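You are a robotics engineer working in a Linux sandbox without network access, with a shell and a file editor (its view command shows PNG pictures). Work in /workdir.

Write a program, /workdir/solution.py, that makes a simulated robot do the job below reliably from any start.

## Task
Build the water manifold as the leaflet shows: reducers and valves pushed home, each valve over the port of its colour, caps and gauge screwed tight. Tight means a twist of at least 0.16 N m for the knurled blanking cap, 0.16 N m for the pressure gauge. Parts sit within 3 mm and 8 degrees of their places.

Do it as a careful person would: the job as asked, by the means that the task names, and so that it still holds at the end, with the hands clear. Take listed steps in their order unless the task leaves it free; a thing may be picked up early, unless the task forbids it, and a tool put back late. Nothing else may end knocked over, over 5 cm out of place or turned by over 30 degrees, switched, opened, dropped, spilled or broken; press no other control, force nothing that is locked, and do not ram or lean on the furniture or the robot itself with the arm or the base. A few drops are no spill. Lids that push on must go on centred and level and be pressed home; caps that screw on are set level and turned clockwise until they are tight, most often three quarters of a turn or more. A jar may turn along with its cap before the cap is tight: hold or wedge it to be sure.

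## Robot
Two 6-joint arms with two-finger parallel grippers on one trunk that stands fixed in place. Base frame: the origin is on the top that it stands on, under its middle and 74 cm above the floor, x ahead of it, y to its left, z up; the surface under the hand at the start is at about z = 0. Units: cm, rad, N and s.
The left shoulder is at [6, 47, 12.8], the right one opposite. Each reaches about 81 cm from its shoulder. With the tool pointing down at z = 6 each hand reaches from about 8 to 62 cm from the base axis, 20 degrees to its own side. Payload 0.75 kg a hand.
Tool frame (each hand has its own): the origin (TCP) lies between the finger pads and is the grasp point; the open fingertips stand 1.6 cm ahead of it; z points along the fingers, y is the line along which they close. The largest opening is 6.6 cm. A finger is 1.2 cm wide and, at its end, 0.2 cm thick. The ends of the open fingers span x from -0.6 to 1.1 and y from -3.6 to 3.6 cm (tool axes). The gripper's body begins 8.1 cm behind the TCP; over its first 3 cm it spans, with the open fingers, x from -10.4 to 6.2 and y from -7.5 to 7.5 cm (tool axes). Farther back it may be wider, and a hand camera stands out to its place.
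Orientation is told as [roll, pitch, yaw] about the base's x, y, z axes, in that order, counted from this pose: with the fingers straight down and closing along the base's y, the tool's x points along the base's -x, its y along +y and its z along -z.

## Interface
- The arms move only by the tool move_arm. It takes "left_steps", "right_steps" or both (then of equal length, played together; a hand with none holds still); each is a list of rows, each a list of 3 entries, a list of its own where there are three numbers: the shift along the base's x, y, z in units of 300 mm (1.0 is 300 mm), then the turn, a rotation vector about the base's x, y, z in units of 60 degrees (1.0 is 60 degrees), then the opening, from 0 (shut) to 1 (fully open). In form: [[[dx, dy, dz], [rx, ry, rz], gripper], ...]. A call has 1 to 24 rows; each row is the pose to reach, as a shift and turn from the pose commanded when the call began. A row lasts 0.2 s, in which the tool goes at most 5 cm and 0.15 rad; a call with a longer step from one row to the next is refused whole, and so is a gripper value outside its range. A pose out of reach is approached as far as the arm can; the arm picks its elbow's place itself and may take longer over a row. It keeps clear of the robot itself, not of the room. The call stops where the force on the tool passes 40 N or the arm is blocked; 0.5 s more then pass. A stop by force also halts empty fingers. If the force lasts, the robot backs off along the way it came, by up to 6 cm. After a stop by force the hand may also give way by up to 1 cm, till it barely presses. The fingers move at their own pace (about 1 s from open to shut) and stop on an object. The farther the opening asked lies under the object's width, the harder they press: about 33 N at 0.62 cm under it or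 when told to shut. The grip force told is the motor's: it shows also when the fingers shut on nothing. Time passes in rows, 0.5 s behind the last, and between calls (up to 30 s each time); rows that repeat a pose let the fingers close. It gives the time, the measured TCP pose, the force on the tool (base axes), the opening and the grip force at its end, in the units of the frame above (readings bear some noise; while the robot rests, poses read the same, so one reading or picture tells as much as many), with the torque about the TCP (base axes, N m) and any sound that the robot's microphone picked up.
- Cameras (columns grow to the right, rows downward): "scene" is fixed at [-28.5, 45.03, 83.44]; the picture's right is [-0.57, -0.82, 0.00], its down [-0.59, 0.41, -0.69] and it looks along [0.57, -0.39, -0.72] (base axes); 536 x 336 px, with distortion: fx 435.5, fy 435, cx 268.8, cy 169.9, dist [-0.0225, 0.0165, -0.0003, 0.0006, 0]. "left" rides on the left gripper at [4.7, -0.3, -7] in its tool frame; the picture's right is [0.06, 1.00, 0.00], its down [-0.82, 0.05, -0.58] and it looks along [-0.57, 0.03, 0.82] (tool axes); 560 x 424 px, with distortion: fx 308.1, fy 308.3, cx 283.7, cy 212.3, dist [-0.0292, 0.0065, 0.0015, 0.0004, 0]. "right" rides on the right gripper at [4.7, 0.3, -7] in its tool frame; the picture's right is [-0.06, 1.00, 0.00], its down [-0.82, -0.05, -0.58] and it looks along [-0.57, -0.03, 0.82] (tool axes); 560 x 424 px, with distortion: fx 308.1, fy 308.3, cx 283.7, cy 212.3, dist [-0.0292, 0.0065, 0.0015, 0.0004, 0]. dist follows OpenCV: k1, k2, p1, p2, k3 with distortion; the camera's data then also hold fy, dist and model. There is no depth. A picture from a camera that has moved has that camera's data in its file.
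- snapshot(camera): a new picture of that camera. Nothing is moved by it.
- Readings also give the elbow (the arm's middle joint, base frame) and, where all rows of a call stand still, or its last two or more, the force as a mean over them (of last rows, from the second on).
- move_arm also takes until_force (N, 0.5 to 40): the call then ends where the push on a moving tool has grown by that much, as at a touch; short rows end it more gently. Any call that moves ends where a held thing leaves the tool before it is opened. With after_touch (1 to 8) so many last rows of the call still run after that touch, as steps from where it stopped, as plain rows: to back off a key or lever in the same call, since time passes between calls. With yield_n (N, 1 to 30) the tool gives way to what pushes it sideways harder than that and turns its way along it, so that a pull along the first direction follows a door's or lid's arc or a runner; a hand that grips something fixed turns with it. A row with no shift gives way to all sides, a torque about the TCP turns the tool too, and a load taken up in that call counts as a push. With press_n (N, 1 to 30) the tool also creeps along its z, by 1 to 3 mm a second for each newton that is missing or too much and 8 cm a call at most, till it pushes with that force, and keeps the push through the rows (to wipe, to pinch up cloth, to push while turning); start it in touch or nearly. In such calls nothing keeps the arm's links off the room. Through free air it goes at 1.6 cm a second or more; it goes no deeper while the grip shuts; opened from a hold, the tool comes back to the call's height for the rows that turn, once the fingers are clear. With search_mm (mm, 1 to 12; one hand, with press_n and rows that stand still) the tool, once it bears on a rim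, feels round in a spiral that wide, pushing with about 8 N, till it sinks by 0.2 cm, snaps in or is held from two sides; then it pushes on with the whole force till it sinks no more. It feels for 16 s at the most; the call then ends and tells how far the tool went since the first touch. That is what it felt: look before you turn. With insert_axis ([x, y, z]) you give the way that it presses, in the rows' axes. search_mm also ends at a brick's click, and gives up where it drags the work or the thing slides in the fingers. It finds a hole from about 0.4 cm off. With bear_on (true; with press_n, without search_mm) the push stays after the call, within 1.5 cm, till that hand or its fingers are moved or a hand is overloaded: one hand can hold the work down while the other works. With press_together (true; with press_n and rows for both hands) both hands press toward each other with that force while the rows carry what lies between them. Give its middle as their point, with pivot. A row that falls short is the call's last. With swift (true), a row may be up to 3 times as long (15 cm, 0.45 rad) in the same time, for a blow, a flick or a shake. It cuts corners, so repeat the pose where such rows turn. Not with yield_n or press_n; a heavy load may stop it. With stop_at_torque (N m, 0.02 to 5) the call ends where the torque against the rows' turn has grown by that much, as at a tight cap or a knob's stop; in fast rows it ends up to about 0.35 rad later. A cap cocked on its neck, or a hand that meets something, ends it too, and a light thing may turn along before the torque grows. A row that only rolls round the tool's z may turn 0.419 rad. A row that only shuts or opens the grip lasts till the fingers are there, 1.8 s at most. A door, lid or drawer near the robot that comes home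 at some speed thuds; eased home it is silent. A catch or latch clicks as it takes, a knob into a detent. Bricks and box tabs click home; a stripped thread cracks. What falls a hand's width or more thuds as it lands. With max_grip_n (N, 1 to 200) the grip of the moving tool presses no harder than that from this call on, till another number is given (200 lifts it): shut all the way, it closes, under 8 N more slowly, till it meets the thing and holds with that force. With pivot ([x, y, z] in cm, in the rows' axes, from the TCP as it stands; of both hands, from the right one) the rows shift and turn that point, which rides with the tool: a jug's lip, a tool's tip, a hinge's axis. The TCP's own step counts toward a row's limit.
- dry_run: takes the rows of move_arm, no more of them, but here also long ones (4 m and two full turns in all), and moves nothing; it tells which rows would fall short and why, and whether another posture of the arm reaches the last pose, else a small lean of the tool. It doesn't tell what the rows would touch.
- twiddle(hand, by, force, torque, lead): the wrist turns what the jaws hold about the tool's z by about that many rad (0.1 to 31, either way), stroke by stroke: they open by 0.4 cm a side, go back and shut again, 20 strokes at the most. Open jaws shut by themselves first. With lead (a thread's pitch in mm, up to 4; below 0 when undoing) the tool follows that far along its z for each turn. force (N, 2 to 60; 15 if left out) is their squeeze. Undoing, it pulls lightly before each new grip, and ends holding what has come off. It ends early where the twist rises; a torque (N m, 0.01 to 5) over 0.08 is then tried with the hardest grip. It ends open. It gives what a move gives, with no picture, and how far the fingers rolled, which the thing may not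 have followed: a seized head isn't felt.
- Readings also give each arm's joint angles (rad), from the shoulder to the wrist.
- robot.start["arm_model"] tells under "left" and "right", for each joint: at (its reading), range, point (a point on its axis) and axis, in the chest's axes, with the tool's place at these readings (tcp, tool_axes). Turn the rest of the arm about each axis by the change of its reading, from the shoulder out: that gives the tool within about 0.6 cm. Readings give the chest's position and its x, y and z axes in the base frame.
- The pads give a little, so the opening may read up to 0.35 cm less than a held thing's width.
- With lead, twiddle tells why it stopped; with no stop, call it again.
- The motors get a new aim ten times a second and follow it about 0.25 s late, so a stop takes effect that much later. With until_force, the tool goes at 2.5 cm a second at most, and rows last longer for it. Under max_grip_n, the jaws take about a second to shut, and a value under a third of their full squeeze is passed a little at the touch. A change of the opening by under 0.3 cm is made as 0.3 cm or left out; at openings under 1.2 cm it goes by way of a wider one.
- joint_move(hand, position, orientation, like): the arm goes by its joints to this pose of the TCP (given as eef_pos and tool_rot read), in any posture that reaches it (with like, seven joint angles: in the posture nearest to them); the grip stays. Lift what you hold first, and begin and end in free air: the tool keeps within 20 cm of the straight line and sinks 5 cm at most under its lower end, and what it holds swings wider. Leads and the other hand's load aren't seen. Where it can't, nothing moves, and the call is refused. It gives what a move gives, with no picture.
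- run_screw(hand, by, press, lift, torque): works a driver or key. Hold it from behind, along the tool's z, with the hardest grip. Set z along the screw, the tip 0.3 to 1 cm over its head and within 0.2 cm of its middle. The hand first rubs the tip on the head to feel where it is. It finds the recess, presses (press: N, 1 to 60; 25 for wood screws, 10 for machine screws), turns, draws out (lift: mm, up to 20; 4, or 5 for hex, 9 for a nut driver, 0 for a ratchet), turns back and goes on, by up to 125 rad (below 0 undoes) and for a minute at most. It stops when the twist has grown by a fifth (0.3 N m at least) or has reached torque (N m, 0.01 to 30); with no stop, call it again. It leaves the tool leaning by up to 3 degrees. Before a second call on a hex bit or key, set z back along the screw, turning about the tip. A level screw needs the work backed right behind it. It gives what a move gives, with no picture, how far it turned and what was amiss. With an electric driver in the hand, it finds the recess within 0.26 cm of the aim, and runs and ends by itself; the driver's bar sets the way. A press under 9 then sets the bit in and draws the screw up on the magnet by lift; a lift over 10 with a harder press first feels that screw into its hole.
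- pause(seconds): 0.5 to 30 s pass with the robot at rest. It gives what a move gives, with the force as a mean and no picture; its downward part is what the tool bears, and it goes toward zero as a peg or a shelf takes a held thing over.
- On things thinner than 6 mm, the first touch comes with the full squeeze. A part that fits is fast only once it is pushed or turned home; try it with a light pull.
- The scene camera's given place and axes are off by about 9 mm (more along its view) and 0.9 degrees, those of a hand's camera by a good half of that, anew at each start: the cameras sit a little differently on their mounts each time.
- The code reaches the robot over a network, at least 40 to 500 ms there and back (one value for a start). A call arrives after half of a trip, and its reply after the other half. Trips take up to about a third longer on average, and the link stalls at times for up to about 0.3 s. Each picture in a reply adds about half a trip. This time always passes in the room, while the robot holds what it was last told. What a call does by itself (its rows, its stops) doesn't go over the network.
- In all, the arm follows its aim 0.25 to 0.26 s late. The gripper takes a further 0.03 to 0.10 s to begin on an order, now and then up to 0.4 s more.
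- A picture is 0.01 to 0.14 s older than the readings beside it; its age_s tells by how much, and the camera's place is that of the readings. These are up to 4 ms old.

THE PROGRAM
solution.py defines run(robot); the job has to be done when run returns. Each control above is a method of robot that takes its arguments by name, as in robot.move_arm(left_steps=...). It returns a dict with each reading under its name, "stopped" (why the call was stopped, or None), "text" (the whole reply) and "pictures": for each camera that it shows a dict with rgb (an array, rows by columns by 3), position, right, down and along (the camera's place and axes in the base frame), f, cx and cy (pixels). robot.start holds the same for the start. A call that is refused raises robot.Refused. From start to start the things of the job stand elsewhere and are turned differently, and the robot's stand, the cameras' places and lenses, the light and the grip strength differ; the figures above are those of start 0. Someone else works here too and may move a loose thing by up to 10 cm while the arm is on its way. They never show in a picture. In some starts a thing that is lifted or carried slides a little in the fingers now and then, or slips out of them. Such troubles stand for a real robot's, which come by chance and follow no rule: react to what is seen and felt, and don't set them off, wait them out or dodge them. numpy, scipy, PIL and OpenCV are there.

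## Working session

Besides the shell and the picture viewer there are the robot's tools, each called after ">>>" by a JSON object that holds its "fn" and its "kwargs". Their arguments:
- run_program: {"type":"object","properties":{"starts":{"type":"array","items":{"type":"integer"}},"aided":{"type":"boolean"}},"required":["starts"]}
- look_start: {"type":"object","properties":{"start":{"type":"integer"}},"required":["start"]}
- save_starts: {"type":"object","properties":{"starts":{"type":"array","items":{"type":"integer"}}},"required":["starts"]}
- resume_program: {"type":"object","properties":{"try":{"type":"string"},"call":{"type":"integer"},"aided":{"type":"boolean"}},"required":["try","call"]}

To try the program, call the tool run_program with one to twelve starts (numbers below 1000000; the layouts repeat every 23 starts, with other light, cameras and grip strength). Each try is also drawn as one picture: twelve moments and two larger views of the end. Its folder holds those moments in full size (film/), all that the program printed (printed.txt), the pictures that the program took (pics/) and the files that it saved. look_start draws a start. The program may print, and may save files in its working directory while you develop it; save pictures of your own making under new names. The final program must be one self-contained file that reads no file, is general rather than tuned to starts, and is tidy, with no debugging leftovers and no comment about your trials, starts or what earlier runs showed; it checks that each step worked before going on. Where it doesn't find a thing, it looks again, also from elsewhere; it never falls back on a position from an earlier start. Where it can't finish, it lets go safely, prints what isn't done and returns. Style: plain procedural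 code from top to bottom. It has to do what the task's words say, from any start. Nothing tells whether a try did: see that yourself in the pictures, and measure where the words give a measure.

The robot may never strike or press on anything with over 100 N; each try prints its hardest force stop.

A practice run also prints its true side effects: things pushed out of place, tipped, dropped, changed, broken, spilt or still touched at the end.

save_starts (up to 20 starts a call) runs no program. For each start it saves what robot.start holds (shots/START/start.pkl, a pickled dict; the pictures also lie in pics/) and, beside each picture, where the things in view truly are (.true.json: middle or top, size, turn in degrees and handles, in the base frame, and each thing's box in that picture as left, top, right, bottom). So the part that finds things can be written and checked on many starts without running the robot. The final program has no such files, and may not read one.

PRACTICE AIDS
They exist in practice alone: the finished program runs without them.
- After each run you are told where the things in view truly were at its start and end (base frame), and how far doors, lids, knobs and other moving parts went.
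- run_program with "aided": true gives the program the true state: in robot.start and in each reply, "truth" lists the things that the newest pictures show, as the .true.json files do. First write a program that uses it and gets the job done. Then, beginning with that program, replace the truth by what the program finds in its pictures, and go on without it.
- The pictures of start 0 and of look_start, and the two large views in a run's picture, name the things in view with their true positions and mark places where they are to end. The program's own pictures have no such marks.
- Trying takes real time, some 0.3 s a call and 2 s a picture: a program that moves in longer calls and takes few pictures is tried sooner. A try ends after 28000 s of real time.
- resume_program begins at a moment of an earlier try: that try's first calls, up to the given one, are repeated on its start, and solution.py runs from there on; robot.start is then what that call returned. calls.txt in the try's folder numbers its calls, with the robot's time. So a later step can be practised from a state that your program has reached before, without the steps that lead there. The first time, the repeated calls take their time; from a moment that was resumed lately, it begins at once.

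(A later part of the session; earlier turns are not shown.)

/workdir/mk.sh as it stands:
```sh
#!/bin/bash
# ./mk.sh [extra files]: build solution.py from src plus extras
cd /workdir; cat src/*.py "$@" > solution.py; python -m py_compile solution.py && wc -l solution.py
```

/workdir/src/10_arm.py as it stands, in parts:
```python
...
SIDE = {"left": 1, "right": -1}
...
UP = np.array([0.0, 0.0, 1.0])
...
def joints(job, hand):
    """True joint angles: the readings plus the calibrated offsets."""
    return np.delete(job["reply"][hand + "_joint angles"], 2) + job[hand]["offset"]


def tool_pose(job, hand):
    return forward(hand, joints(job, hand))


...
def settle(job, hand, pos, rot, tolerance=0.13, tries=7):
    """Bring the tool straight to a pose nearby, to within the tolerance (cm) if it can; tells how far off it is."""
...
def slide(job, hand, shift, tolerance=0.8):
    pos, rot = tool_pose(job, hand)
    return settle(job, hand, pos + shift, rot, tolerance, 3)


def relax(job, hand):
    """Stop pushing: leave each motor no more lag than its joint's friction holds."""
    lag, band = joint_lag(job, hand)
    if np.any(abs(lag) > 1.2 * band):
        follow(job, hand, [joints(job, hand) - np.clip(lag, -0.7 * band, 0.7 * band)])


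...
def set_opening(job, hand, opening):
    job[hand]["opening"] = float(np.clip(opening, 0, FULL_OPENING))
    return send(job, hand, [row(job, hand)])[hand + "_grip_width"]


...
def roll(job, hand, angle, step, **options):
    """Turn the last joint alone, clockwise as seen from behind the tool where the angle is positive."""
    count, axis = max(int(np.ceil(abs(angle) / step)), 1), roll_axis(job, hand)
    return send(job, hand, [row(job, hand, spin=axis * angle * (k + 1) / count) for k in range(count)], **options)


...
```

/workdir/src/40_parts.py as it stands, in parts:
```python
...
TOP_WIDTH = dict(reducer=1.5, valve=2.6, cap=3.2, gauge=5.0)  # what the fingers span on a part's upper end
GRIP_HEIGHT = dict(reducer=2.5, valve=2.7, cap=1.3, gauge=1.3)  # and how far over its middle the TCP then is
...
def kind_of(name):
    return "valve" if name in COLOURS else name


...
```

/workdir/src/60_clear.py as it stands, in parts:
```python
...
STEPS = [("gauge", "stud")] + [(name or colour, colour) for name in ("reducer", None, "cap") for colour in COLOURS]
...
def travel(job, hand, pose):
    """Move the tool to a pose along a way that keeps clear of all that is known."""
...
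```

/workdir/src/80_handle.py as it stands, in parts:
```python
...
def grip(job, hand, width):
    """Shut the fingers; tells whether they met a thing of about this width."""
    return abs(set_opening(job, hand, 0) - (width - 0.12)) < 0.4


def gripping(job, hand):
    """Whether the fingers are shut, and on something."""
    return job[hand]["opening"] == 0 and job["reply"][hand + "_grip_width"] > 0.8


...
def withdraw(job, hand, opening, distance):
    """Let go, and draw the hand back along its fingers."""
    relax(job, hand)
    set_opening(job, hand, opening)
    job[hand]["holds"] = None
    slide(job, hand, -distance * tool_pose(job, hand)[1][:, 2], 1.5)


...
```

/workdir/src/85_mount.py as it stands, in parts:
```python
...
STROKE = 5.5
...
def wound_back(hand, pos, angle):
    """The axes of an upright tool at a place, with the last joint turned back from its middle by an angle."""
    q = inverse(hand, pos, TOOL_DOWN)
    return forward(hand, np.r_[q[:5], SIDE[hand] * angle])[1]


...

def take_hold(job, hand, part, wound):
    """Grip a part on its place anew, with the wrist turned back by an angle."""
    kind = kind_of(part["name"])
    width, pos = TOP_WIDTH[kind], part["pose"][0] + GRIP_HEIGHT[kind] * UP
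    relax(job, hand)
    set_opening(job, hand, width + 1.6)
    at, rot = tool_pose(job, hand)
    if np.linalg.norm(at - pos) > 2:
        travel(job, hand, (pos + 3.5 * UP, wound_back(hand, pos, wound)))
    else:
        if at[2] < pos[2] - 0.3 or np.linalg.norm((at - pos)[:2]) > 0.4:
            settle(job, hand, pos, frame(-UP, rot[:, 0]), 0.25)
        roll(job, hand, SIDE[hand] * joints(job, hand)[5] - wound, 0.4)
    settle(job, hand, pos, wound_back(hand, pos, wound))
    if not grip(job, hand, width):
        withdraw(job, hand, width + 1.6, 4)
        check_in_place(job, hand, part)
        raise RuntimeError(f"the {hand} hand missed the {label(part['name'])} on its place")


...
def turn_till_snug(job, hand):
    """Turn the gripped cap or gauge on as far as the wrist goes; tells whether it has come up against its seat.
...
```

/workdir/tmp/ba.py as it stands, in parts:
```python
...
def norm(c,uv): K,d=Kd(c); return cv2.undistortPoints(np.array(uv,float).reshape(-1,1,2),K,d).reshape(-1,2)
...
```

```bash
cd /workdir; cat src/90_run.py; cat src/70_plan.py
```

```text
# ---------------------------------------------------------------- the job


def new_job(robot):
    unseen_bench = box([24.5, 0, 0], [12.5, 33, 8])
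    job = dict(robot=robot, reply=robot.start, heard="", manifold=None, parts=[], mounted=[], done=[], refuted=[], rounds=0,
               scenery=STAND + [UNSEEN_LEAFLET, unseen_bench])
    for hand in SIDE:
        job[hand] = dict(offset=np.zeros(6), mount=np.zeros(6), gain=np.ones(3), holds=None, opening=FULL_OPENING, missed=[])
    return job


def mount(job, name, station):
    """Do one step of the leaflet, or what is left of it."""
    part = top_part(job, station)
    if part is None or part["name"] != name:
        part = set_on(job, fetch(job, name, station), station)
    if kind_of(name) in LYING:
        push_home(job, part["hand"], part)
    else:
        screw_tight(job, part["hand"], part)
    job["done"].append((name, station))


def back_off(job):
    """After a mishap: take the hands off the work, and forget a part that is no longer held."""
    for hand in SIDE:
        relax(job, hand)
        if not gripping(job, hand):
            job[hand]["holds"] = None
        if not job[hand]["holds"] and job[hand]["opening"] == 0:
            set_opening(job, hand, job["reply"][hand + "_grip_width"] + 1.6)
        if clearance(surroundings(job), present_balls(job, hand, joints(job, hand))) < 2:
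            slide(job, hand, -5 * tool_pose(job, hand)[1][:, 2], 1.5)


def persist(job, step, *arguments):
    """Carry out a step, and take it up again after each mishap, a few times over."""
    for attempt in range(6):
        try:
            if attempt:
                back_off(job)
                if not any(job[hand]["holds"] for hand in SIDE) and job["manifold"] is not None:
                    look_round(job)
            return step(job, *arguments)
        except (RuntimeError, job["robot"].Refused) as mishap:
            print("mishap:", mishap)
    raise RuntimeError("too many mishaps in one step")


def let_go(job):
    """Put down what is still held, and take both hands away."""
    for hand in SIDE:
        if job[hand]["holds"]:
            put_down(job, hand, [])
    for hand in SIDE:
        park(job, hand)


def run(robot):
    job = new_job(robot)
    try:
        persist(job, first_survey)
        persist(job, clear_the_way)
        for name, station in STEPS:
            persist(job, mount, name, station)
    except RuntimeError as trouble:
        print("giving up:", trouble)
    try:
        back_off(job)
        persist(job, let_go)
    except (RuntimeError, robot.Refused) as trouble:
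        print("the hands aren't clear:", trouble)
    undone = [f"{label(name)} ({station})" for name, station in STEPS if (name, station) not in job["done"]]
    print("not done: " + ", ".join(undone) if undone else "the manifold is built")


# ---------------------------------------------------------------- choosing grasps and places

HOVER = 9.0


def grip_points(part, to_move):
    """Ways to pinch a resting part: (cost, point, closing direction, width, depths, most side lean, only to drag).

    A grip that is only to move the part needn't suit the hand-over or the screwing.
    """
    kind, (pos, rot) = kind_of(part["name"]), part["pose"]
    if kind not in LYING:
        height, width, depths = (1.1, 3.2, (0.65, 0.35)) if kind == "cap" else (2.2, 5.0, (0.8,))
        return [(0, np.r_[pos[:2], height], turn_z(yaw)[:, 1], width, depths, 0, False)
                for yaw in np.radians(np.arange(0, 360, 15))]
    along = rot[:, 2]
    across = np.cross(along, UP)
    if kind == "reducer":
        spots = [(0, pos - 1.5 * along, across, 2.2, (0.75, 0.45), 20, False),
                 (1, pos - 2.6 * along, across, 2.2, (0.75, 0.45), 20, False)]
        extra = [(2, pos - 0.6 * along, across, 2.2, (0.45,), 20, False),
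                 (3, pos + 1.3 * along, across, 1.5, (0.6, 0.35), 20, False),
                 (30, pos - 1.5 * along, across, 2.2, (-0.4,), 0, True)]
        extra += [(32, pos - 1.5 * along, turn_z(skew) @ across, 4.4, (0.6,), 0, True) for skew in (0.8, -0.8)]
    else:
        middle = pos + 0.65 * rot[:, 0]
        spots = [(0, middle - 0.3 * along, across, 4.1, (0.85, 0.65), 10, False)]
        extra = [(3, pos, along, 5.6, (0.9, 0.5), 0, False), (30, middle, across, 4.1, (-0.3,), 0, True)]
    spots += extra if to_move else []
    return [(cost + flip, point, sign * closing, *rest)
            for cost, point, closing, *rest in spots for sign, flip in ((1, 0), (-1, 4))]


def likeness(pose, other):
    """From 1 for the same pose down to 0 for one that is far off."""
    return np.exp(-np.sum(((pose[0] - other[0]) / 3) ** 2) - np.sum((turn_vector(pose[1] @ other[1].T) / 0.4) ** 2))


def best_grasp(job, hand, part, to_move, world):
    """The best grasp of a resting part that the arm reaches and that touches nothing else, or None.

    Grasps like those that have just gone wrong count as worse.
    """
    lying = kind_of(part["name"]) in LYING
    if np.linalg.norm(part["pose"][0] - shoulder(hand)) > 76:
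        return None
    world = world[0], world[1][np.r_[np.linalg.norm(world[1][:-1, :3] - part["pose"][0], axis=1) < 24, True]]
    attitudes = [(cost + (pitch / 14) ** 2 + (lean / 10) ** 2, pitch, lean, *grip, drag)
                 for cost, *grip, most, drag in grip_points(part, to_move)
                 for pitch in (0, 14, -14, 28, -28, 42, -42, 45, -45, 49, -49)[:11 if to_move else 7 if lying else 1]
                 for lean in range(-most, most + 1, 10)]
    best, now = None, joints(job, hand)
    for cost, pitch, lean, point, closing, width, depths, drag in sorted(attitudes, key=lambda option: option[0]):
        if best and cost > best["cost"]:
            break
        rot = frame(-UP, np.cross(closing, -UP)) @ turn_x(np.radians(lean)) @ turn_y(np.radians(pitch))
        if lying and not to_move and rot[:, 2] @ part["pose"][1][:, 2] < -0.1:
            continue  # the hand would lean over the end that the other hand is to take
        for depth, (spare, aside) in itertools.product(depths, ((1.6, 0), (1.0, 0), (1.4, 0.4), (1.4, -0.4))):
            opening = min(width + spare, FULL_OPENING)
            pose = point + rot @ [-0.3 * lying, aside, depth - 1.6], rot
            way = [joints_for(hand, *backed(pose, back)) for back in (HOVER, 0, 1.2, 3, 6)]
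            if any(q is None for q in way):
                break
            gap = np.inf if (opening - width) / 2 - abs(aside) > 0.29 else 0.0
            for q in way:
                gap = min(gap, clearance(world, arm_balls(hand, q, opening))) if gap > 0.1 else gap
            total = (cost + 2 * (1.6 - spare) + 3 * abs(aside) + 3 * (depths[0] - depth) + 25 * max(0.6 - gap, 0) ** 2
                     + 0.1 * np.linalg.norm(way[0] - now) + 3 * max(0.7 - way[0][2], 0)
                     + 25 * max(1 - room_to_foot(hand, *pose), 0)
                     + sum(7 * likeness(pose, missed) for missed in job[hand]["missed"]))
            if gap > 0.1 and (best is None or total < best["cost"]):
                best = dict(cost=total, pose=pose, opening=opening, width=width, drag=drag,
                            in_hand=chain(reverse((pose[0] - aside * rot[:, 1], rot)), part["pose"]))
    return best


def within_reach(hand, pose, pivot):
    """A tool pose, leant about a point toward the shoulder as little as is needed for the arm to reach it."""
    hinge = np.cross(unit((pivot - shoulder(hand)) * [1, 1, 0]), UP)
    leant = [chain((pivot, turn(lean * hinge)), (pose[0] - pivot, pose[1])) for lean in np.radians(np.arange(0, 31, 3))]
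    return next((option for option in leant if joints_for(hand, option[0] + 0.7 * UP, option[1]) is not None), pose)


def reaches(job, hand, name, station):
    """Whether an arm can set a part onto a station with its tool upright."""
    pos = seated_part(job, name, station)["pose"][0] + (7.5 if kind_of(name) in LYING else 5.5) * UP
    return joints_for(hand, pos, TOOL_DOWN) is not None


def pickers(job, name, station):
    """The hands that may pick a part for a station: what lies has to go through a hand-over."""
    return [OTHER[hand] if kind_of(name) in LYING else hand for hand in SIDE if reaches(job, hand, name, station)]


def free_place(job, hand, part, in_hand, opening, takers, world):
    """Where a hand can put a part down so that one of the takers, if any, can pick it for use: its pose, or None."""
    ground = world[0][1:], world[1]
    spots = []
    for spot in level_grid((4, 54, -34, 34.1), 2.0, part["pose"][0][2]).reshape(-1, 3):
        far = max(np.linalg.norm(spot - shoulder(hand)),
                  min(np.linalg.norm(spot - shoulder(taker)) for taker in takers or [hand]))
        if far < 72 and room_to_foot(hand, spot, TOOL_DOWN) > 2:
            room = min(clearance(ground, np.array([[*spot, 0]])), clearance(ground, np.array([[*spot[:2], 13, 4]])) + 1)
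            spots.append((max(far - 56, 0) + 0.03 * far + 0.15 * max(14 - spot[0], 0) - min(room, 8), spot))
    for _, spot in sorted(spots, key=lambda option: option[0])[:60]:
        options = []
        for yaw in np.radians(np.arange(0, 360, 30)):
            placed = dict(part, pose=(spot, turn_z(yaw) @ part["pose"][1]))
            way = [joints_for(hand, *backed(chain(placed["pose"], reverse(in_hand)), back)) for back in (0, 3, HOVER)]
            if any(q is None for q in way) or clearance(ground, spine(placed)) < 1.5:
                continue
            if min(clearance(ground, arm_balls(hand, q, opening)) for q in way) > 0.8:
                if not takers:
                    return placed["pose"]
                grasps = [best_grasp(job, taker, placed, False, world) for taker in takers]
                options += [(grasp["cost"], placed["pose"]) for grasp in grasps if grasp and grasp["cost"] < 9]
                if options and kind_of(part["name"]) not in LYING:
                    break
        if options:
            return min(options, key=lambda option: option[0])[1]
    return None


def taker_pose(name, part_pose, side=1):
    """The pose of a hand that holds a reducer or valve by its upper end, with its camera on the part's +x side."""
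    return chain(part_pose, (np.array([-0.15 * side, 0, GRIP_HEIGHT[kind_of(name)]]), np.diag([side, -side, -1.0])))


def plan_hand_over(job, giver):
    """Where the giver is to hold its part out, and on which side of it the taker's camera is to be."""
    taker, held, world = OTHER[giver], job[giver]["holds"], surroundings(job)
    plans = []
    for x, z, azimuth, tilt in itertools.product((30, 25, 35), (24, 28), (-25, -45, 0), (45, 35, 55)):
        toward = turn_z(np.radians(azimuth) * SIDE[giver]) @ [0, -SIDE[giver], 0]
        axis = toward * np.sin(np.radians(tilt)) + UP * np.cos(np.radians(tilt))
        own = frame(held["pose"][1][:, 2], np.array([0, 0, 1.0]))
        rot = frame(axis, toward) @ own.T
        pose = np.array([x, 0, z]) - rot @ held["pose"][0], rot
        giving = [joints_for(giver, *backed(pose, back)) for back in (0, 7)]
        for side in (1,) if held["name"] in COLOURS else (1, -1):
            grip = taker_pose(held["name"], chain(pose, held["pose"]), side)
            taking = [joints_for(taker, *backed(grip, back)) for back in (0, 8)]
            if any(q is None for q in giving + taking):
                continue
            gives, takes = present_balls(job, giver, giving[0]), arm_balls(taker, taking[0], 4.6)
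            room = min(clearance(world, gives), clearance(world, takes), 4.0)
            apart = gap_between(arm_balls(giver, giving[0], job["reply"][giver + "_grip_width"]), takes)
            slack = min(np.min(np.r_[q - JOINT_LOW, JOINT_HIGH - q]) for q in giving + taking)
            if room > 1.5 and apart > -0.5:
                plans.append((room + 6 * min(slack, 0.35) - abs(tilt - 45) / 30 - abs(x - 30) / 20 - z / 40, pose, side))
    if not plans:
        raise RuntimeError("no place for the hand-over")
    return max(plans, key=lambda plan: plan[0])[1:]
```

```bash
cd /workdir; cat src/60_clear.py; sed -n 1,60p src/40_parts.py; cat tmp/e4.py; cat tmp/e3.py | head -60; cat tmp/x.py | head -40
```

```text
# ---------------------------------------------------------------- keeping clear

SEATED = dict(gauge=6.6, reducer=8.7, valve=13.2, cap=15.6)  # height of each part's middle when it is home
STEPS = [("gauge", "stud")] + [(name or colour, colour) for name in ("reducer", None, "cap") for colour in COLOURS]


@functools.lru_cache(maxsize=None)
def hand_balls(opening):
    """Balls that cover a gripper, in its tool frame; they are the more generous the farther from the fingertips."""
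    balls = []
    for back in (0.15, 0.45, 0.85, 1.4, 2.1, 3.0, 4.2, 5.7, 7.5):
        radius = min(0.125 + 0.25 * back, 1.5)
        xs = np.linspace(-0.3 - 0.17 * back + 0.7 * radius, 0.85 + 0.24 * back - 0.7 * radius, 4 if back < 1 else 2)
        balls += [[x, side * (opening / 2 + radius), 1.6 - back, radius + 0.05 * back] for side in (1, -1) for x in xs]
    balls += [[x, y, -9.2, 2.0] for x in (-1.5, 1.5) for y in np.linspace(-6, 6, 6)]
    balls += [[4.7, 0, -8, 2.0], [-4.5, 0, -11, 2.6], [-8.3, 1, -10.5, 3.0], [-8.3, -1, -10.5, 3.0]]
    return np.array(balls + [[0, 0, z, 4.0] for z in (-12.5, -15, -17.5, -20)])


def arm_balls(hand, q, opening, held=None, whole=False):
    elbow, wrist, pos, rot, _ = links(hand, q)
    local = hand_balls(round(opening, 1))
    if held:
        local = np.r_[local, spine(held)]
    arm = np.r_[np.linspace(wrist, elbow, 8), np.linspace(elbow, shoulder(hand), 8 * whole)]
    return np.r_[np.c_[local[:, :3] @ rot.T + pos, local[:, 3]], np.c_[arm, np.full(len(arm), 3.6)]]


def present_balls(job, hand, q, whole=False):
    held = job[hand]["holds"]
    return arm_balls(hand, q, job["reply"][hand + "_grip_width"] if held else job[hand]["opening"], held, whole)


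def seated_part(job, name, station):
    """A part where it is to end; a valve's lever points to the labels."""
    pos = on_manifold(job["manifold"], [0, STATIONS[station], SEATED[kind_of(name)]])
    return dict(name=name, station=station, pose=(pos, turn_z(job["manifold"][2] + np.pi)))


def surroundings(job, without=None, more=()):
    """The boxes and balls on the bench, leaving out one loose part or counting in parts yet to be mounted."""
    boxes = list(job["scenery"])
    if job["manifold"] is not None:
        for y, half in ((0, [5, 20, 1.2]), (0, [1.9, 18.8, 4.8]), (0, [2.7, 12, 3]),
                        (3.5, [1.7, 12.2, 7.4]), (-14, [0.8, 0.8, 6.3])):
            boxes.append(box(on_manifold(job["manifold"], [0, y, 0]), half, turn_z(job["manifold"][2])))
    parts = [part for part in job["parts"] + job["mounted"] + list(more) if part is not without]
    return boxes, np.concatenate([spine(part) for part in parts] + [[[0, 0, -99, 0]]])


def with_arm(world, balls):
    return world[0], np.r_[world[1], balls]


def clearance(world, balls):
    return min(box_gap(world[0], balls), gap_between(balls, world[1]))


def travel(job, hand, pose):
    """Move the tool to a pose along a way that keeps clear of all that is known."""
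    start, goal = joints(job, hand), joints_for(hand, *pose)
    if goal is None:
        raise RuntimeError(f"the {hand} arm doesn't reach {np.round(pose[0])}")
    other = OTHER[hand]
    world = with_arm(surroundings(job), present_balls(job, other, joints(job, other), whole=True))
    ends = [(forward(hand, q)[0], clearance(world, present_balls(job, hand, q)) - 0.4) for q in (start, goal)]

    def clear(q):
        pos = forward(hand, q)[0]
        margin = min([2.2] + [gap + 0.12 * np.linalg.norm(pos - end) for end, gap in ends])
        return clearance(world, present_balls(job, hand, q)) > margin

    lift, draws = -SHOULDER, np.random.default_rng(0)
    ways = [[]] + [way for up in (0.12, 0.24, 0.4) for way in (
        [(start + goal) / 2 + up * lift], [start + up * lift], [goal + up * lift], [start + up * lift, goal + up * lift])]
    for scatter in np.linspace(0.3, 1.5, 150):
        ways.append([end + 0.25 * lift + scatter * draws.normal(0, [0.2, 0.15, 0.2, 0.2, 0.2, 0.1])
                     for end in (start, goal)])
    for way in ways:
        stops = [start] + [np.clip(q, JOINT_LOW, JOINT_HIGH) for q in way] + [goal]
        if all(clear(q) for a, b in zip(stops, stops[1:]) for q in steps_between(hand, a, b, 2.0)):
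            return follow(job, hand, stops[1:])
    raise RuntimeError(f"the {hand} arm has no clear way to {np.round(pose[0])}")


def park(job, hand):
    home = np.array([22.0, 38.0 * SIDE[hand], 27.0])
    if np.linalg.norm(tool_pose(job, hand)[0] - home) > 4:
        travel(job, hand, (home, TOOL_DOWN))


# ---------------------------------------------------------------- the parts

# Each part's frame has its origin in the middle and z toward its upper end; a valve's lever is on its +x side.
# A shape is a list of cylinders on that axis: (from z, to z, radius).
# "plugged" is what shows of a reducer in its port, and "capped" is a valve with its cap on.
SHAPES = dict(reducer=[(-3.66, 0.11, 1.08), (0.43, 3.7, 0.735)], plugged=[(-1.35, 0.11, 1.08), (0.43, 3.7, 0.735)],
              valve=[(-2.76, 1.6, 1.335), (1.6, 2.82, 1.28)], cap=[(-0.8, 0.55, 1.7), (0.55, 0.8, 1.585)],
              capped=[(-2.76, 1.6, 1.335), (1.6, 2.95, 1.7), (2.95, 3.2, 1.585)], gauge=[(-0.5, 1.6, 2.5)])
BOTTOM = dict(gauge=-1.6, reducer=-3.7, valve=-2.78, cap=-0.8)
TOP_WIDTH = dict(reducer=1.5, valve=2.6, cap=3.2, gauge=5.0)  # what the fingers span on a part's upper end
GRIP_HEIGHT = dict(reducer=2.5, valve=2.7, cap=1.3, gauge=1.3)  # and how far over its middle the TCP then is
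TOP_MARK = dict(reducer=0.605, plugged=0.605, valve=0.8, gauge=2.22)  # radius of the bore or dial in the upper face
LEVER = np.array([[2.05, -0.66, -1.41], [2.64, 0.66, 1.19]])
WITH_LEVER, LYING, ALIKE = ("valve", "capped"), ("reducer", "valve"), ("reducer", "cap")
LEVER_DROOP = np.radians(13)
REST_HEIGHT = dict(reducer=1.1, valve=1.35, cap=0.8, gauge=1.6)
PAINT = dict(blue="blue", green="green", red="red", yellow="gold", reducer="copper", cap="gold", gauge="white")


def kind_of(name):
    return "valve" if name in COLOURS else name


def label(name):
    return name + " valve" if name in COLOURS else name


def inside_part(kind, points, shrink=0.05):
    radius, z = np.hypot(points[..., 0], points[..., 1]), points[..., 2]
    inside = np.any([(radius < r - shrink) & (z > low + shrink) & (z < high - shrink)
                     for low, high, r in SHAPES[kind]], 0)
    if kind in WITH_LEVER:
        inside |= np.all((points > LEVER[0] + shrink) & (points < LEVER[1] - shrink), -1)
    return inside


def part_outline(kind, pos, rot, view):
    """The rims, flanks and lever edges of a part at a pose, and which of them the part itself doesn't hide."""
    eye = (view["eye"] - pos) @ rot
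    far = np.hypot(eye[0], eye[1])
    pieces = [circle([0, 0, SHAPES[kind][-1][1]], TOP_MARK[kind], 32)] if kind in TOP_MARK else []
    for low, high, radius in SHAPES[kind]:
        pieces += [circle([0, 0, z], radius - 0.03, 28) for z in (low, high)]
        for side in (1, -1):
            angle = np.arctan2(eye[1], eye[0]) + side * np.arccos(min(radius / far, 1))
            x, y = radius * np.cos(angle), radius * np.sin(angle)
            pieces.append(segment([x, y, low], [x, y, high], int(5 * (high - low))))
    if kind in WITH_LEVER:
        for x in LEVER[:, 0]:
            corners = [[x, LEVER[j, 1], LEVER[k, 2]] for j, k in ((0, 0), (1, 0), (1, 1), (0, 1))]
            pieces += [segment(corners[k - 1], corners[k], count) for k, count in enumerate((10, 4, 10, 4))]
    points, tangents = joined(pieces)
    sight = unit(eye - points)
    rays = points[:, None] + np.array([0.15, 0.3, 0.6, 1.0, 1.5, 2.2, 3.0, 4.0])[:, None] * sight[:, None]
    visible = ~inside_part(kind, rays).any(1) & (abs(np.sum(tangents * sight, 1)) < 0.96)
    if kind in ("reducer", "plugged") and eye[2] > 6:  # seen end on, the thin rim would be taken for the bore's edge
        visible &= (points[:, 2] < 3.69) | (np.hypot(points[:, 0], points[:, 1]) < 0.65)
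    return points @ rot.T + pos, tangents @ rot.T, visible
# one station only, then extra wedges
_run2=run
def run(robot):
    st=['blue','green','yellow','red'][int(abs(robot.start['left_eef_pos'][0])*100)%4]
    STEPS[:]=[s for s in STEPS if s[1]==st]
    _run2(robot)
_st=screw_tight
def screw_tight(job,hand,part):
    _st(job,hand,part); log('EXTRA')
    for a in (15,-15,-12,12): wedge_and_twist(job,hand,part,a)
_wt=wedge_and_twist
def wedge_and_twist(job,hand,cap,aside):
    r=_wt(job,hand,cap,aside)
    job['robot'].snapshot(camera=hand); p=cap['pose'][0]; c=truth_of('blanking',p); v=truth_of('valve',p)
    log('PEAK %.3f'%r,hand,aside,*([v['yaw'],'z',v['centre'][2],'rel',(c['yaw']-v['yaw']+180)%360-180] if c and v else []))
    return r
def tr(job,h,name,tag=''):
    s=job['robot'].snapshot(camera=h); p=tool_pose(job,h)[0]
    T=sorted([t for t in s.get('truth',[]) if name in t['name']],key=lambda t:np.linalg.norm(np.array(t['centre'])-p))
    log(tag,state(h),'truth',[(t['centre'],t['yaw'],t['tilt']) for t in T[:1]]); return T[0] if T else None
def cv(job,h,col,tag=''):
    s=job['robot'].snapshot(camera=h); p=tool_pose(job,h)[0]
    c,v=[min([t for t in s.get('truth',[]) if n in t['name']],key=lambda t:np.linalg.norm(np.array(t['centre'])-p),default=None) for n in('blanking',col+' valve')]
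    log(tag,state(h),*(['cap',c['centre'],'valve',v['centre'],v['yaw'],'tilt',v['tilt'],'rel',(c['yaw']-v['yaw']+180)%360-180] if c and v else []))
```

```bash
cd /workdir; cat tmp/dev.py; cat tmp/e.py; cat g.sh; ls runs | tail -30; df -h /workdir | tail -1
```

```text
# ======== development wrappers (not part of the program)
import time, pickle, traceback, inspect as _insp, os
np.set_printoptions(suppress=True,linewidth=220,precision=2)
T0=time.time(); OUT=open('out.txt','a'); DEPTH=[0]; JOB=[None]; CALLS=[0]; TRUTH=[[]]; PICS=[0]
def log(*a):
    j=JOB[0]; print('%4d %6.1f'%(CALLS[0],j['reply']['clock'] if j else 0),'  '*DEPTH[0]+' '.join(str(x) for x in a),file=OUT,flush=True)
def brief(x):
    if isinstance(x,dict):
        if 'robot' in x: return ''
        if 'rgb' in x: return 'view'
        if 'name' in x and 'pose' in x: return x['name']+str(np.round(x['pose'][0],1))
        if 'clock' in x: return 'STOP:'+x['stopped'][:90] if x['stopped'] else 'ok'
        return '{}'
    if isinstance(x,np.ndarray): return str(np.round(x,2)) if x.size<7 else ''
    if isinstance(x,list) and x and isinstance(x[0],np.ndarray): return '%drows'%len(x)
    if isinstance(x,(tuple,list)): return '('+','.join(brief(v) for v in x[:4])+')'
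    if isinstance(x,(float,np.floating)): return '%.3f'%x
    return str(x)[:20] if not callable(x) else ''
def state(hand):
    j=JOB[0]; r=j['reply']; p,R=tool_pose(j,hand)
    return 'tcp %s z %s q5 %.2f F %s tw %.2f w %.2f %s'%(p,R[:2,2].round(3),joints(j,hand)[5],np.round(r[hand+'_contact_force']).astype(int),twist(j,hand),r[hand+'_grip_width'],r.get('heard') or '')
def wrap(name,enter=False,st=False):
    f=globals()[name]
    def g(*a,**k):
        head=name+' '+' '.join(filter(None,[brief(x) for x in a]+['%s=%s'%(n,brief(v)) for n,v in k.items()]))
        c0=CALLS[0]
        if enter: log('>',head); DEPTH[0]+=1
        try: r=f(*a,**k)
        except Exception as e:
            log('!!',name,repr(e)[:200]); raise
        finally:
            if enter: DEPTH[0]-=1
        if not enter: log(head,'->',brief(r),'[%d]'%(CALLS[0]-c0),state(a[1]) if st else '')
        elif r is not None: log('<',name,brief(r))
        return r
    globals()[name]=g
class Spy:
    def __init__(s,robot): s.r=robot; s.start=robot.start; s.Refused=robot.Refused
    def __getattr__(s,n):
        f=getattr(s.r,n)
        def g(**k):
            r=f(**k); CALLS[0]+=1
            if r.get('clock',0)>3300: raise TimeoutError('dev abort')
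            if n=='snapshot': PICS[0]+=1; TRUTH[0]=r.get('truth',[])
            if r.get('stopped') or r.get('heard'): log('   reply:',r.get('stopped'),r.get('heard'))
            return r
        return g
_look=look; VIEWS=[]
def look(job,hand):
    v=_look(job,hand); os.makedirs('views',exist_ok=True); tag='%04d'%CALLS[0]; v['tag']=tag
    keep={k:x for k,x in v.items() if k not in('rgb','masks','fingers')}; keep['rgb']=cv2.imencode('.png',np.clip(v['rgb'][:,:,::-1],0,255).astype(np.uint8))[1]; keep['truth']=TRUTH[0]; keep['fits']=[]
    v['keep']=keep; pickle.dump(keep,open('views/'+tag+'.pkl','wb'))
    return v
_locate=locate
def locate(view,name,pose,axes,shift,tilt,kind=None):
    r=_locate(view,name,pose,axes,shift,tilt,kind); p=r[0]; floor=-9
    if 'keep' in view:
        view['keep']['fits'].append(dict(args=(name,pose,axes,shift,tilt,kind,floor),result=r,fingers=cv2.imencode('.png',view['fingers'])[1])); pickle.dump(view['keep'],open('views/'+view['tag']+'.pkl','wb'))
    T=sorted([t for t in TRUTH[0] if label(name) in t['name']],key=lambda t:np.linalg.norm(np.array(t['centre'])-p[0]))[:1]
    c=p[0]+(.63*p[1][:,0] if name in COLOURS else 0)
    log('locate',name,kind or '','sure %.2f'%r[1],'at',p[0],'moved',(p[0]-pose[0])@axes,np.degrees(turn_vector(p[1]@pose[1].T)@axes).round(1),'tilt %.1f yaw %.1f'%(np.degrees(np.arccos(p[1][2,2])),np.degrees(np.arctan2(p[1][1,0],p[1][0,0]))),*['| err %s tilt %s yaw %s'%(c-t['centre'],t['tilt'],t['yaw']) for t in T])
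    return r
_nudge=nudge
def nudge(job,hand,goal):
    _nudge(job,hand,goal)
    if _insp.stack()[1].function!='settle': log('nudge',forward(hand,goal)[0],state(hand))
_seen=seen_mouth
def seen_mouth(job,view,station):
    r=_seen(job,view,station); log('mouth',station,r,None if r is None else r-known_mouth(job,station)); return r
def checkpoint(job):
    os.makedirs('ck',exist_ok=True); pickle.dump({k:v for k,v in job.items() if k not in('robot','reply')},open('ck/%04d.pkl'%CALLS[0],'wb'))
for n in 'first_survey search look_round clear_the_way pick drag put_down hand_over fetch enter set_on push_home screw_tight take_hold check_in_place tighten_cap tighten_gauge turn_valve wedge_and_twist work_in lever_error back_off let_go withdraw mount'.split(): wrap(n,True)
for n in 'settle roll grip steady_twist strain'.split(): wrap(n,False,True)
for n in 'calibrate choose_grasp free_place plan_hand_over lever_yaw'.split(): wrap(n)
def ckwrap(name):
    f=globals()[name]
    def g(job,*a,**k): checkpoint(job); return f(job,*a,**k)
    globals()[name]=g
for n in 'mount set_on screw_tight tighten_cap hand_over clear_the_way back_off put_down'.split(): ckwrap(n)
_stock=take_stock
def take_stock(job,views):
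    _stock(job,views); log('stock',job['manifold'],len(views),' '.join('%s(%.0f,%.0f)%.2f'%(p['name'][:3],*p['pose'][0][:2],p['score']) for p in job['parts']))
    for h in SIDE: log('  ',h,np.degrees(job[h]['offset']),job[h]['mount'][:3],np.degrees(job[h]['mount'][3:]))
_new=new_job
def new_job(robot):
    JOB[0]=_new(robot); return JOB[0]
def resumed(robot,path):
    job=JOB[0]=dict(pickle.load(open(path,'rb')),robot=Spy(robot),reply=robot.start); CALLS[0]=int(os.path.basename(path)[:4]); return job
_run=run
def run(robot):
    try: _run(Spy(robot))
    except Exception: log(traceback.format_exc()); print(traceback.format_exc()[-300:])
    log('end real %d pics %d'%(time.time()-T0,PICS[0]))
def truth_of(name,near):
    return min([t for t in TRUTH[0] if name in t['name']],key=lambda t:np.linalg.norm(np.array(t['centre'])-near),default=None)
_le=lever_error
def lever_error(job,h,cap):
    r=_le(job,h,cap); c,v=truth_of('blanking',cap['pose'][0]),truth_of(cap['station']+' valve',cap['pose'][0])
    if c and v: log('LEVER',cap['station'],h,'seen %.0f true %.0f'%(np.degrees(r),(v['yaw']+270)%360-180),'z',v['centre'][2],c['centre'][2],'tilt',v['tilt'],'rel',(c['yaw']-v['yaw']+180)%360-180)
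    return r
_tc=tighten_cap
def tighten_cap(job,h,part):
    job['robot'].snapshot(camera=h); c,v=truth_of('blanking',part['pose'][0]),truth_of(part['station']+' valve',part['pose'][0])
    if c and v: log('LEVER',part['station'],h,'snug true %.0f'%((v['yaw']+270)%360-180),'z',v['centre'][2],c['centre'][2],'tilt',v['tilt'],'rel',(c['yaw']-v['yaw']+180)%360-180)
    return _tc(job,h,part)
_strain=strain
def strain(job,h,aims):
    r=_strain(job,h,aims); fn=[f.function for f in _insp.stack()[1:4]]
    if 'work_in' in fn or 'push_home' in fn:
        part=job['mounted'][-1]; job['robot'].snapshot(camera=h); t=truth_of(label(part['name']),part['pose'][0])
        log('PUSH','work' if 'work_in' in fn else 'tips',part['name'],part['station'],h,r,state(h),'|',t and (t['centre'][2],t['tilt'],t['yaw']))
    return r
#!/bin/bash
# g.sh RUNGLOB PATTERN: compact grep of logs
for d in /workdir/runs/$1; do echo "== ${d##*/}"; grep -h -E "$2" $d/out.txt | sed -E 's/ +/ /g; s/\[ /[/g; s/ \]/]/g; s/the commanded pose is.*one//; s/\(the readings[^)]*\)//' | sed -E "${3:-s/^//}" | cut -c1-${W:-200}; done
044_start107
044_start108
044_start109
044_start110
044_start111
045_start107
046_start107
047_start51
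047_start52
047_start53
047_start54
047_start55
047_start61
048_start56
048_start57
048_start58
049_start112
049_start113
049_start114
049_start115
049_start116
049_start117
049_start118
049_start119
049_start120
049_start121
049_start122
049_start130
050_start112
051_start112
/dev/vda        252G  3.9G   78G   5% /
```

```bash
cd /workdir; python - <<'E'
p='src/85_mount.py'; s=open(p).read()
a=s.index('def take_hold'); b=s.index('    if not grip(job, hand, width):\n        withdraw(job, hand, width + 1.6, 4)')
s=s[:a]+'''def take_hold(job, hand, part, wound):
    """Grip a part on its place anew. The wrist turns back by an angle above it, where the fingers can't catch a lever."""
    kind = kind_of(part["name"])
    width, pos = TOP_WIDTH[kind], part["pose"][0] + GRIP_HEIGHT[kind] * UP
    above, rot = pos + 3.5 * UP, wound_back(hand, pos, wound)
    relax(job, hand)
    set_opening(job, hand, width + 1.6)
    at = tool_pose(job, hand)[0]
    if np.linalg.norm(at - pos) < 5:
        slide(job, hand, (above[2] - at[2]) * UP)
        roll(job, hand, SIDE[hand] * joints(job, hand)[5] - wound, 0.4)
    else:
        travel(job, hand, (above, rot))
    settle(job, hand, above, rot, 0.35)
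    settle(job, hand, pos, rot)
'''+s[b:]
old='''        if not gripping(job, hand):
            take_hold(job, hand, part, STROKE / 2)
        if (turn_till_snug(job, hand) or stroke > 5) and tighten(job, hand, part):
            return
        if job[hand]["opening"] == 0:
            relax(job, hand)
            set_opening(job, hand, TOP_WIDTH[name] + 1.6)
'''
new='''        if stroke or not gripping(job, hand):
            take_hold(job, hand, part, STROKE / 2)
        if (turn_till_snug(job, hand) or stroke > 5) and tighten(job, hand, part):
            return
'''
assert old in s; s=s.replace(old,new); open(p,'w').write(s)
E
cat > tmp/e6.py <<'E'
# gauge and one station only
_run2=run
def run(robot):
    st=['blue','green','yellow','red'][int(abs(robot.start['left_eef_pos'][0])*100)%4]
    STEPS[:]=[s for s in STEPS if s[1] in (st,'stud')]
    _run2(robot)
E
./mk.sh tmp/dev.py tmp/x.py tmp/e.py tmp/e6.py; awk 'length>125' src/*.py
```

```text
2015 solution.py
```

>>> {"fn": "run_program", "kwargs": {"starts": [59,60,62], "aided": true}}

```text
start 59: the program ran to its end; ended at 863 s after 472 calls; force stops 0; side effects: none; picture: runs/052_start59/film.png
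truly, at the start (base frame, cm): copper reducer middle [34.6, 52.5, 1.1], turned -177.0 degrees; blue valve middle [44.1, -11.0, 1.2], turned -164.0 degrees; knurled blanking cap middle [46.3, 42.3, 0.8], turned 123.0 degrees; copper reducer middle [5.9, 31.0, 1.1], turned 103.0 degrees; green valve middle [14.1, -6.6, 1.2], turned 24.0 degrees; knurled blanking cap middle [45.8, 35.4, 0.8], turned 31.0 degrees; copper reducer middle [8.0, 14.2, 1.1], turned 140.0 degrees; yellow valve middle [40.7, 1.4, 1.2], turned 161.0 degrees; knurled blanking cap middle [37.6, 19.4, 0.8], turned -153.0 degrees; copper reducer middle [43.8, 52.8, 1.1], turned -92.0 degrees; red valve middle [50.4, -21.4, 1.2], turned 116.0 degrees; knurled blanking cap middle [35.4, -19.5, 0.8], turned 75.0 degrees; pressure gauge middle [5.2, -16.6, 1.6], turned 75.0 degrees; sink trap carton middle [68.0, -36.0, 5.0], turned -97.0 degrees; leaflet middle [63.5, 14.0, 13.3], turned -92.0 degrees
truly, at the end (base frame, cm): copper reducer middle [34.6, 52.5, 1.1], turned -177.0 degrees; blue valve middle [27.3, 23.0, 13.2], turned -91.0 degrees; knurled blanking cap middle [46.3, 42.3, 0.8], turned 123.0 degrees; copper reducer middle [5.9, 31.0, 1.1], turned 103.0 degrees; green valve middle [14.1, -6.6, 1.2], turned 24.0 degrees; knurled blanking cap middle [45.8, 35.4, 0.8], turned 31.0 degrees; copper reducer middle [28.0, 23.0, 8.7], turned -81.0 degrees; yellow valve middle [40.7, 1.4, 1.2], turned 161.0 degrees; knurled blanking cap middle [28.0, 23.0, 15.6], turned -60.0 degrees; copper reducer middle [43.8, 52.8, 1.1], turned -92.0 degrees; red valve middle [50.4, -21.4, 1.2], turned 116.0 degrees; knurled blanking cap middle [35.4, -19.5, 0.8], turned 75.0 degrees; pressure gauge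 middle [28.0, -5.0, 6.6], turned -115.0 degrees
the manifold is built

start 60: the program ran to its end; ended at 863 s after 476 calls; force stops 0; side effects: none; picture: runs/052_start60/film.png
truly, at the start (base frame, cm): copper reducer middle [38.9, 9.2, 1.1], turned 28.0 degrees; blue valve middle [20.4, 8.0, 1.2], turned -36.0 degrees; knurled blanking cap middle [5.2, 20.8, 0.8], turned 9.0 degrees; copper reducer middle [48.9, 30.6, 1.1], turned -73.0 degrees; green valve middle [14.9, 0.1, 1.2], turned -79.0 degrees; knurled blanking cap middle [12.6, 19.5, 0.8], turned 110.0 degrees; copper reducer middle [35.7, 34.0, 1.1], turned -64.0 degrees; yellow valve middle [36.2, -26.0, 1.2], turned 89.0 degrees; knurled blanking cap middle [36.2, 0.7, 0.8], turned 170.0 degrees; copper reducer middle [22.2, 36.0, 1.1], turned -25.0 degrees; red valve middle [19.8, -13.0, 1.2], turned 141.0 degrees; knurled blanking cap middle [13.0, -15.9, 0.8], turned -58.0 degrees; pressure gauge middle [40.0, -14.7, 1.6], turned 162.0 degrees; sink trap carton middle [68.0, -36.0, 5.0], turned -97.0 degrees
truly, at the end (base frame, cm): copper reducer middle [38.9, 9.2, 1.1], turned 28.0 degrees; blue valve middle [11.1, 7.6, 1.2], turned -33.0 degrees; knurled blanking cap middle [5.2, 20.8, 0.8], turned 9.0 degrees; copper reducer middle [28.0, 2.0, 8.7], turned -88.0 degrees; green valve middle [14.9, 0.1, 1.2], turned -79.0 degrees; knurled blanking cap middle [12.6, 19.5, 0.8], turned 110.0 degrees; copper reducer middle [35.7, 34.0, 1.1], turned -64.0 degrees; yellow valve middle [36.2, -26.0, 1.2], turned 89.0 degrees; knurled blanking cap middle [28.0, 1.9, 15.6], turned -111.0 degrees; copper reducer middle [42.5, 22.4, 1.1], turned 96.0 degrees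; red valve middle [27.3, 2.0, 13.2], turned -91.0 degrees; knurled blanking cap middle [13.0, -15.9, 0.8], turned -58.0 degrees; pressure gauge middle [28.0, -5.0, 6.6], turned 1.0 degrees
the manifold is built

start 62: the program ran to its end; ended at 978 s after 526 calls; force stops 0; side effects: none; picture: runs/052_start62/film.png
truly, at the start (base frame, cm): copper reducer middle [21.7, 26.9, 1.1], turned 60.0 degrees; blue valve middle [37.3, -7.6, 1.2], turned 41.0 degrees; knurled blanking cap middle [34.7, 30.1, 0.8], turned 2.0 degrees; copper reducer middle [33.8, 44.2, 1.1], turned -7.0 degrees; green valve middle [43.1, -22.0, 1.2], turned 158.0 degrees; knurled blanking cap middle [36.5, 18.6, 0.8], turned -83.0 degrees; copper reducer middle [14.3, 6.4, 1.1], turned -110.0 degrees; yellow valve middle [22.8, -25.5, 1.2], turned 24.0 degrees; knurled blanking cap middle [17.3, -32.8, 0.8], turned -104.0 degrees; copper reducer middle [28.6, 38.0, 1.1], turned -160.0 degrees; red valve middle [-2.0, -11.8, 1.2], turned -20.0 degrees; knurled blanking cap middle [12.4, -9.7, 0.8], turned 85.0 degrees; pressure gauge middle [36.0, 0.2, 1.6], turned -100.0 degrees; sink trap carton middle [63.0, -41.0, 5.0], turned -97.0 degrees
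truly, at the end (base frame, cm): copper reducer middle [45.4, 34.2, 1.1], turned 90.0 degrees; blue valve middle [22.4, 18.0, 13.2], turned -91.0 degrees; knurled blanking cap middle [34.7, 30.1, 0.8], turned 2.0 degrees; copper reducer middle [33.8, 44.2, 1.1], turned -7.0 degrees; knurled blanking cap middle [23.1, 18.0, 15.6], turned -17.0 degrees; copper reducer middle [23.0, 18.0, 8.7], turned -103.0 degrees; yellow valve middle [22.8, -25.5, 1.2], turned 24.0 degrees; knurled blanking cap middle [17.3, -32.8, 0.8], turned -104.0 degrees; copper reducer middle [28.6, 38.0, 1.1], turned -160.0 degrees; red valve middle [-2.0, -11.8, 1.2], turned -20.0 degrees; knurled blanking cap middle [12.4, -9.7, 0.8], turned 85.0 degrees; pressure gauge middle [23.0, -10.0, 6.6], turned 16.0 degrees
the manifold is built
```

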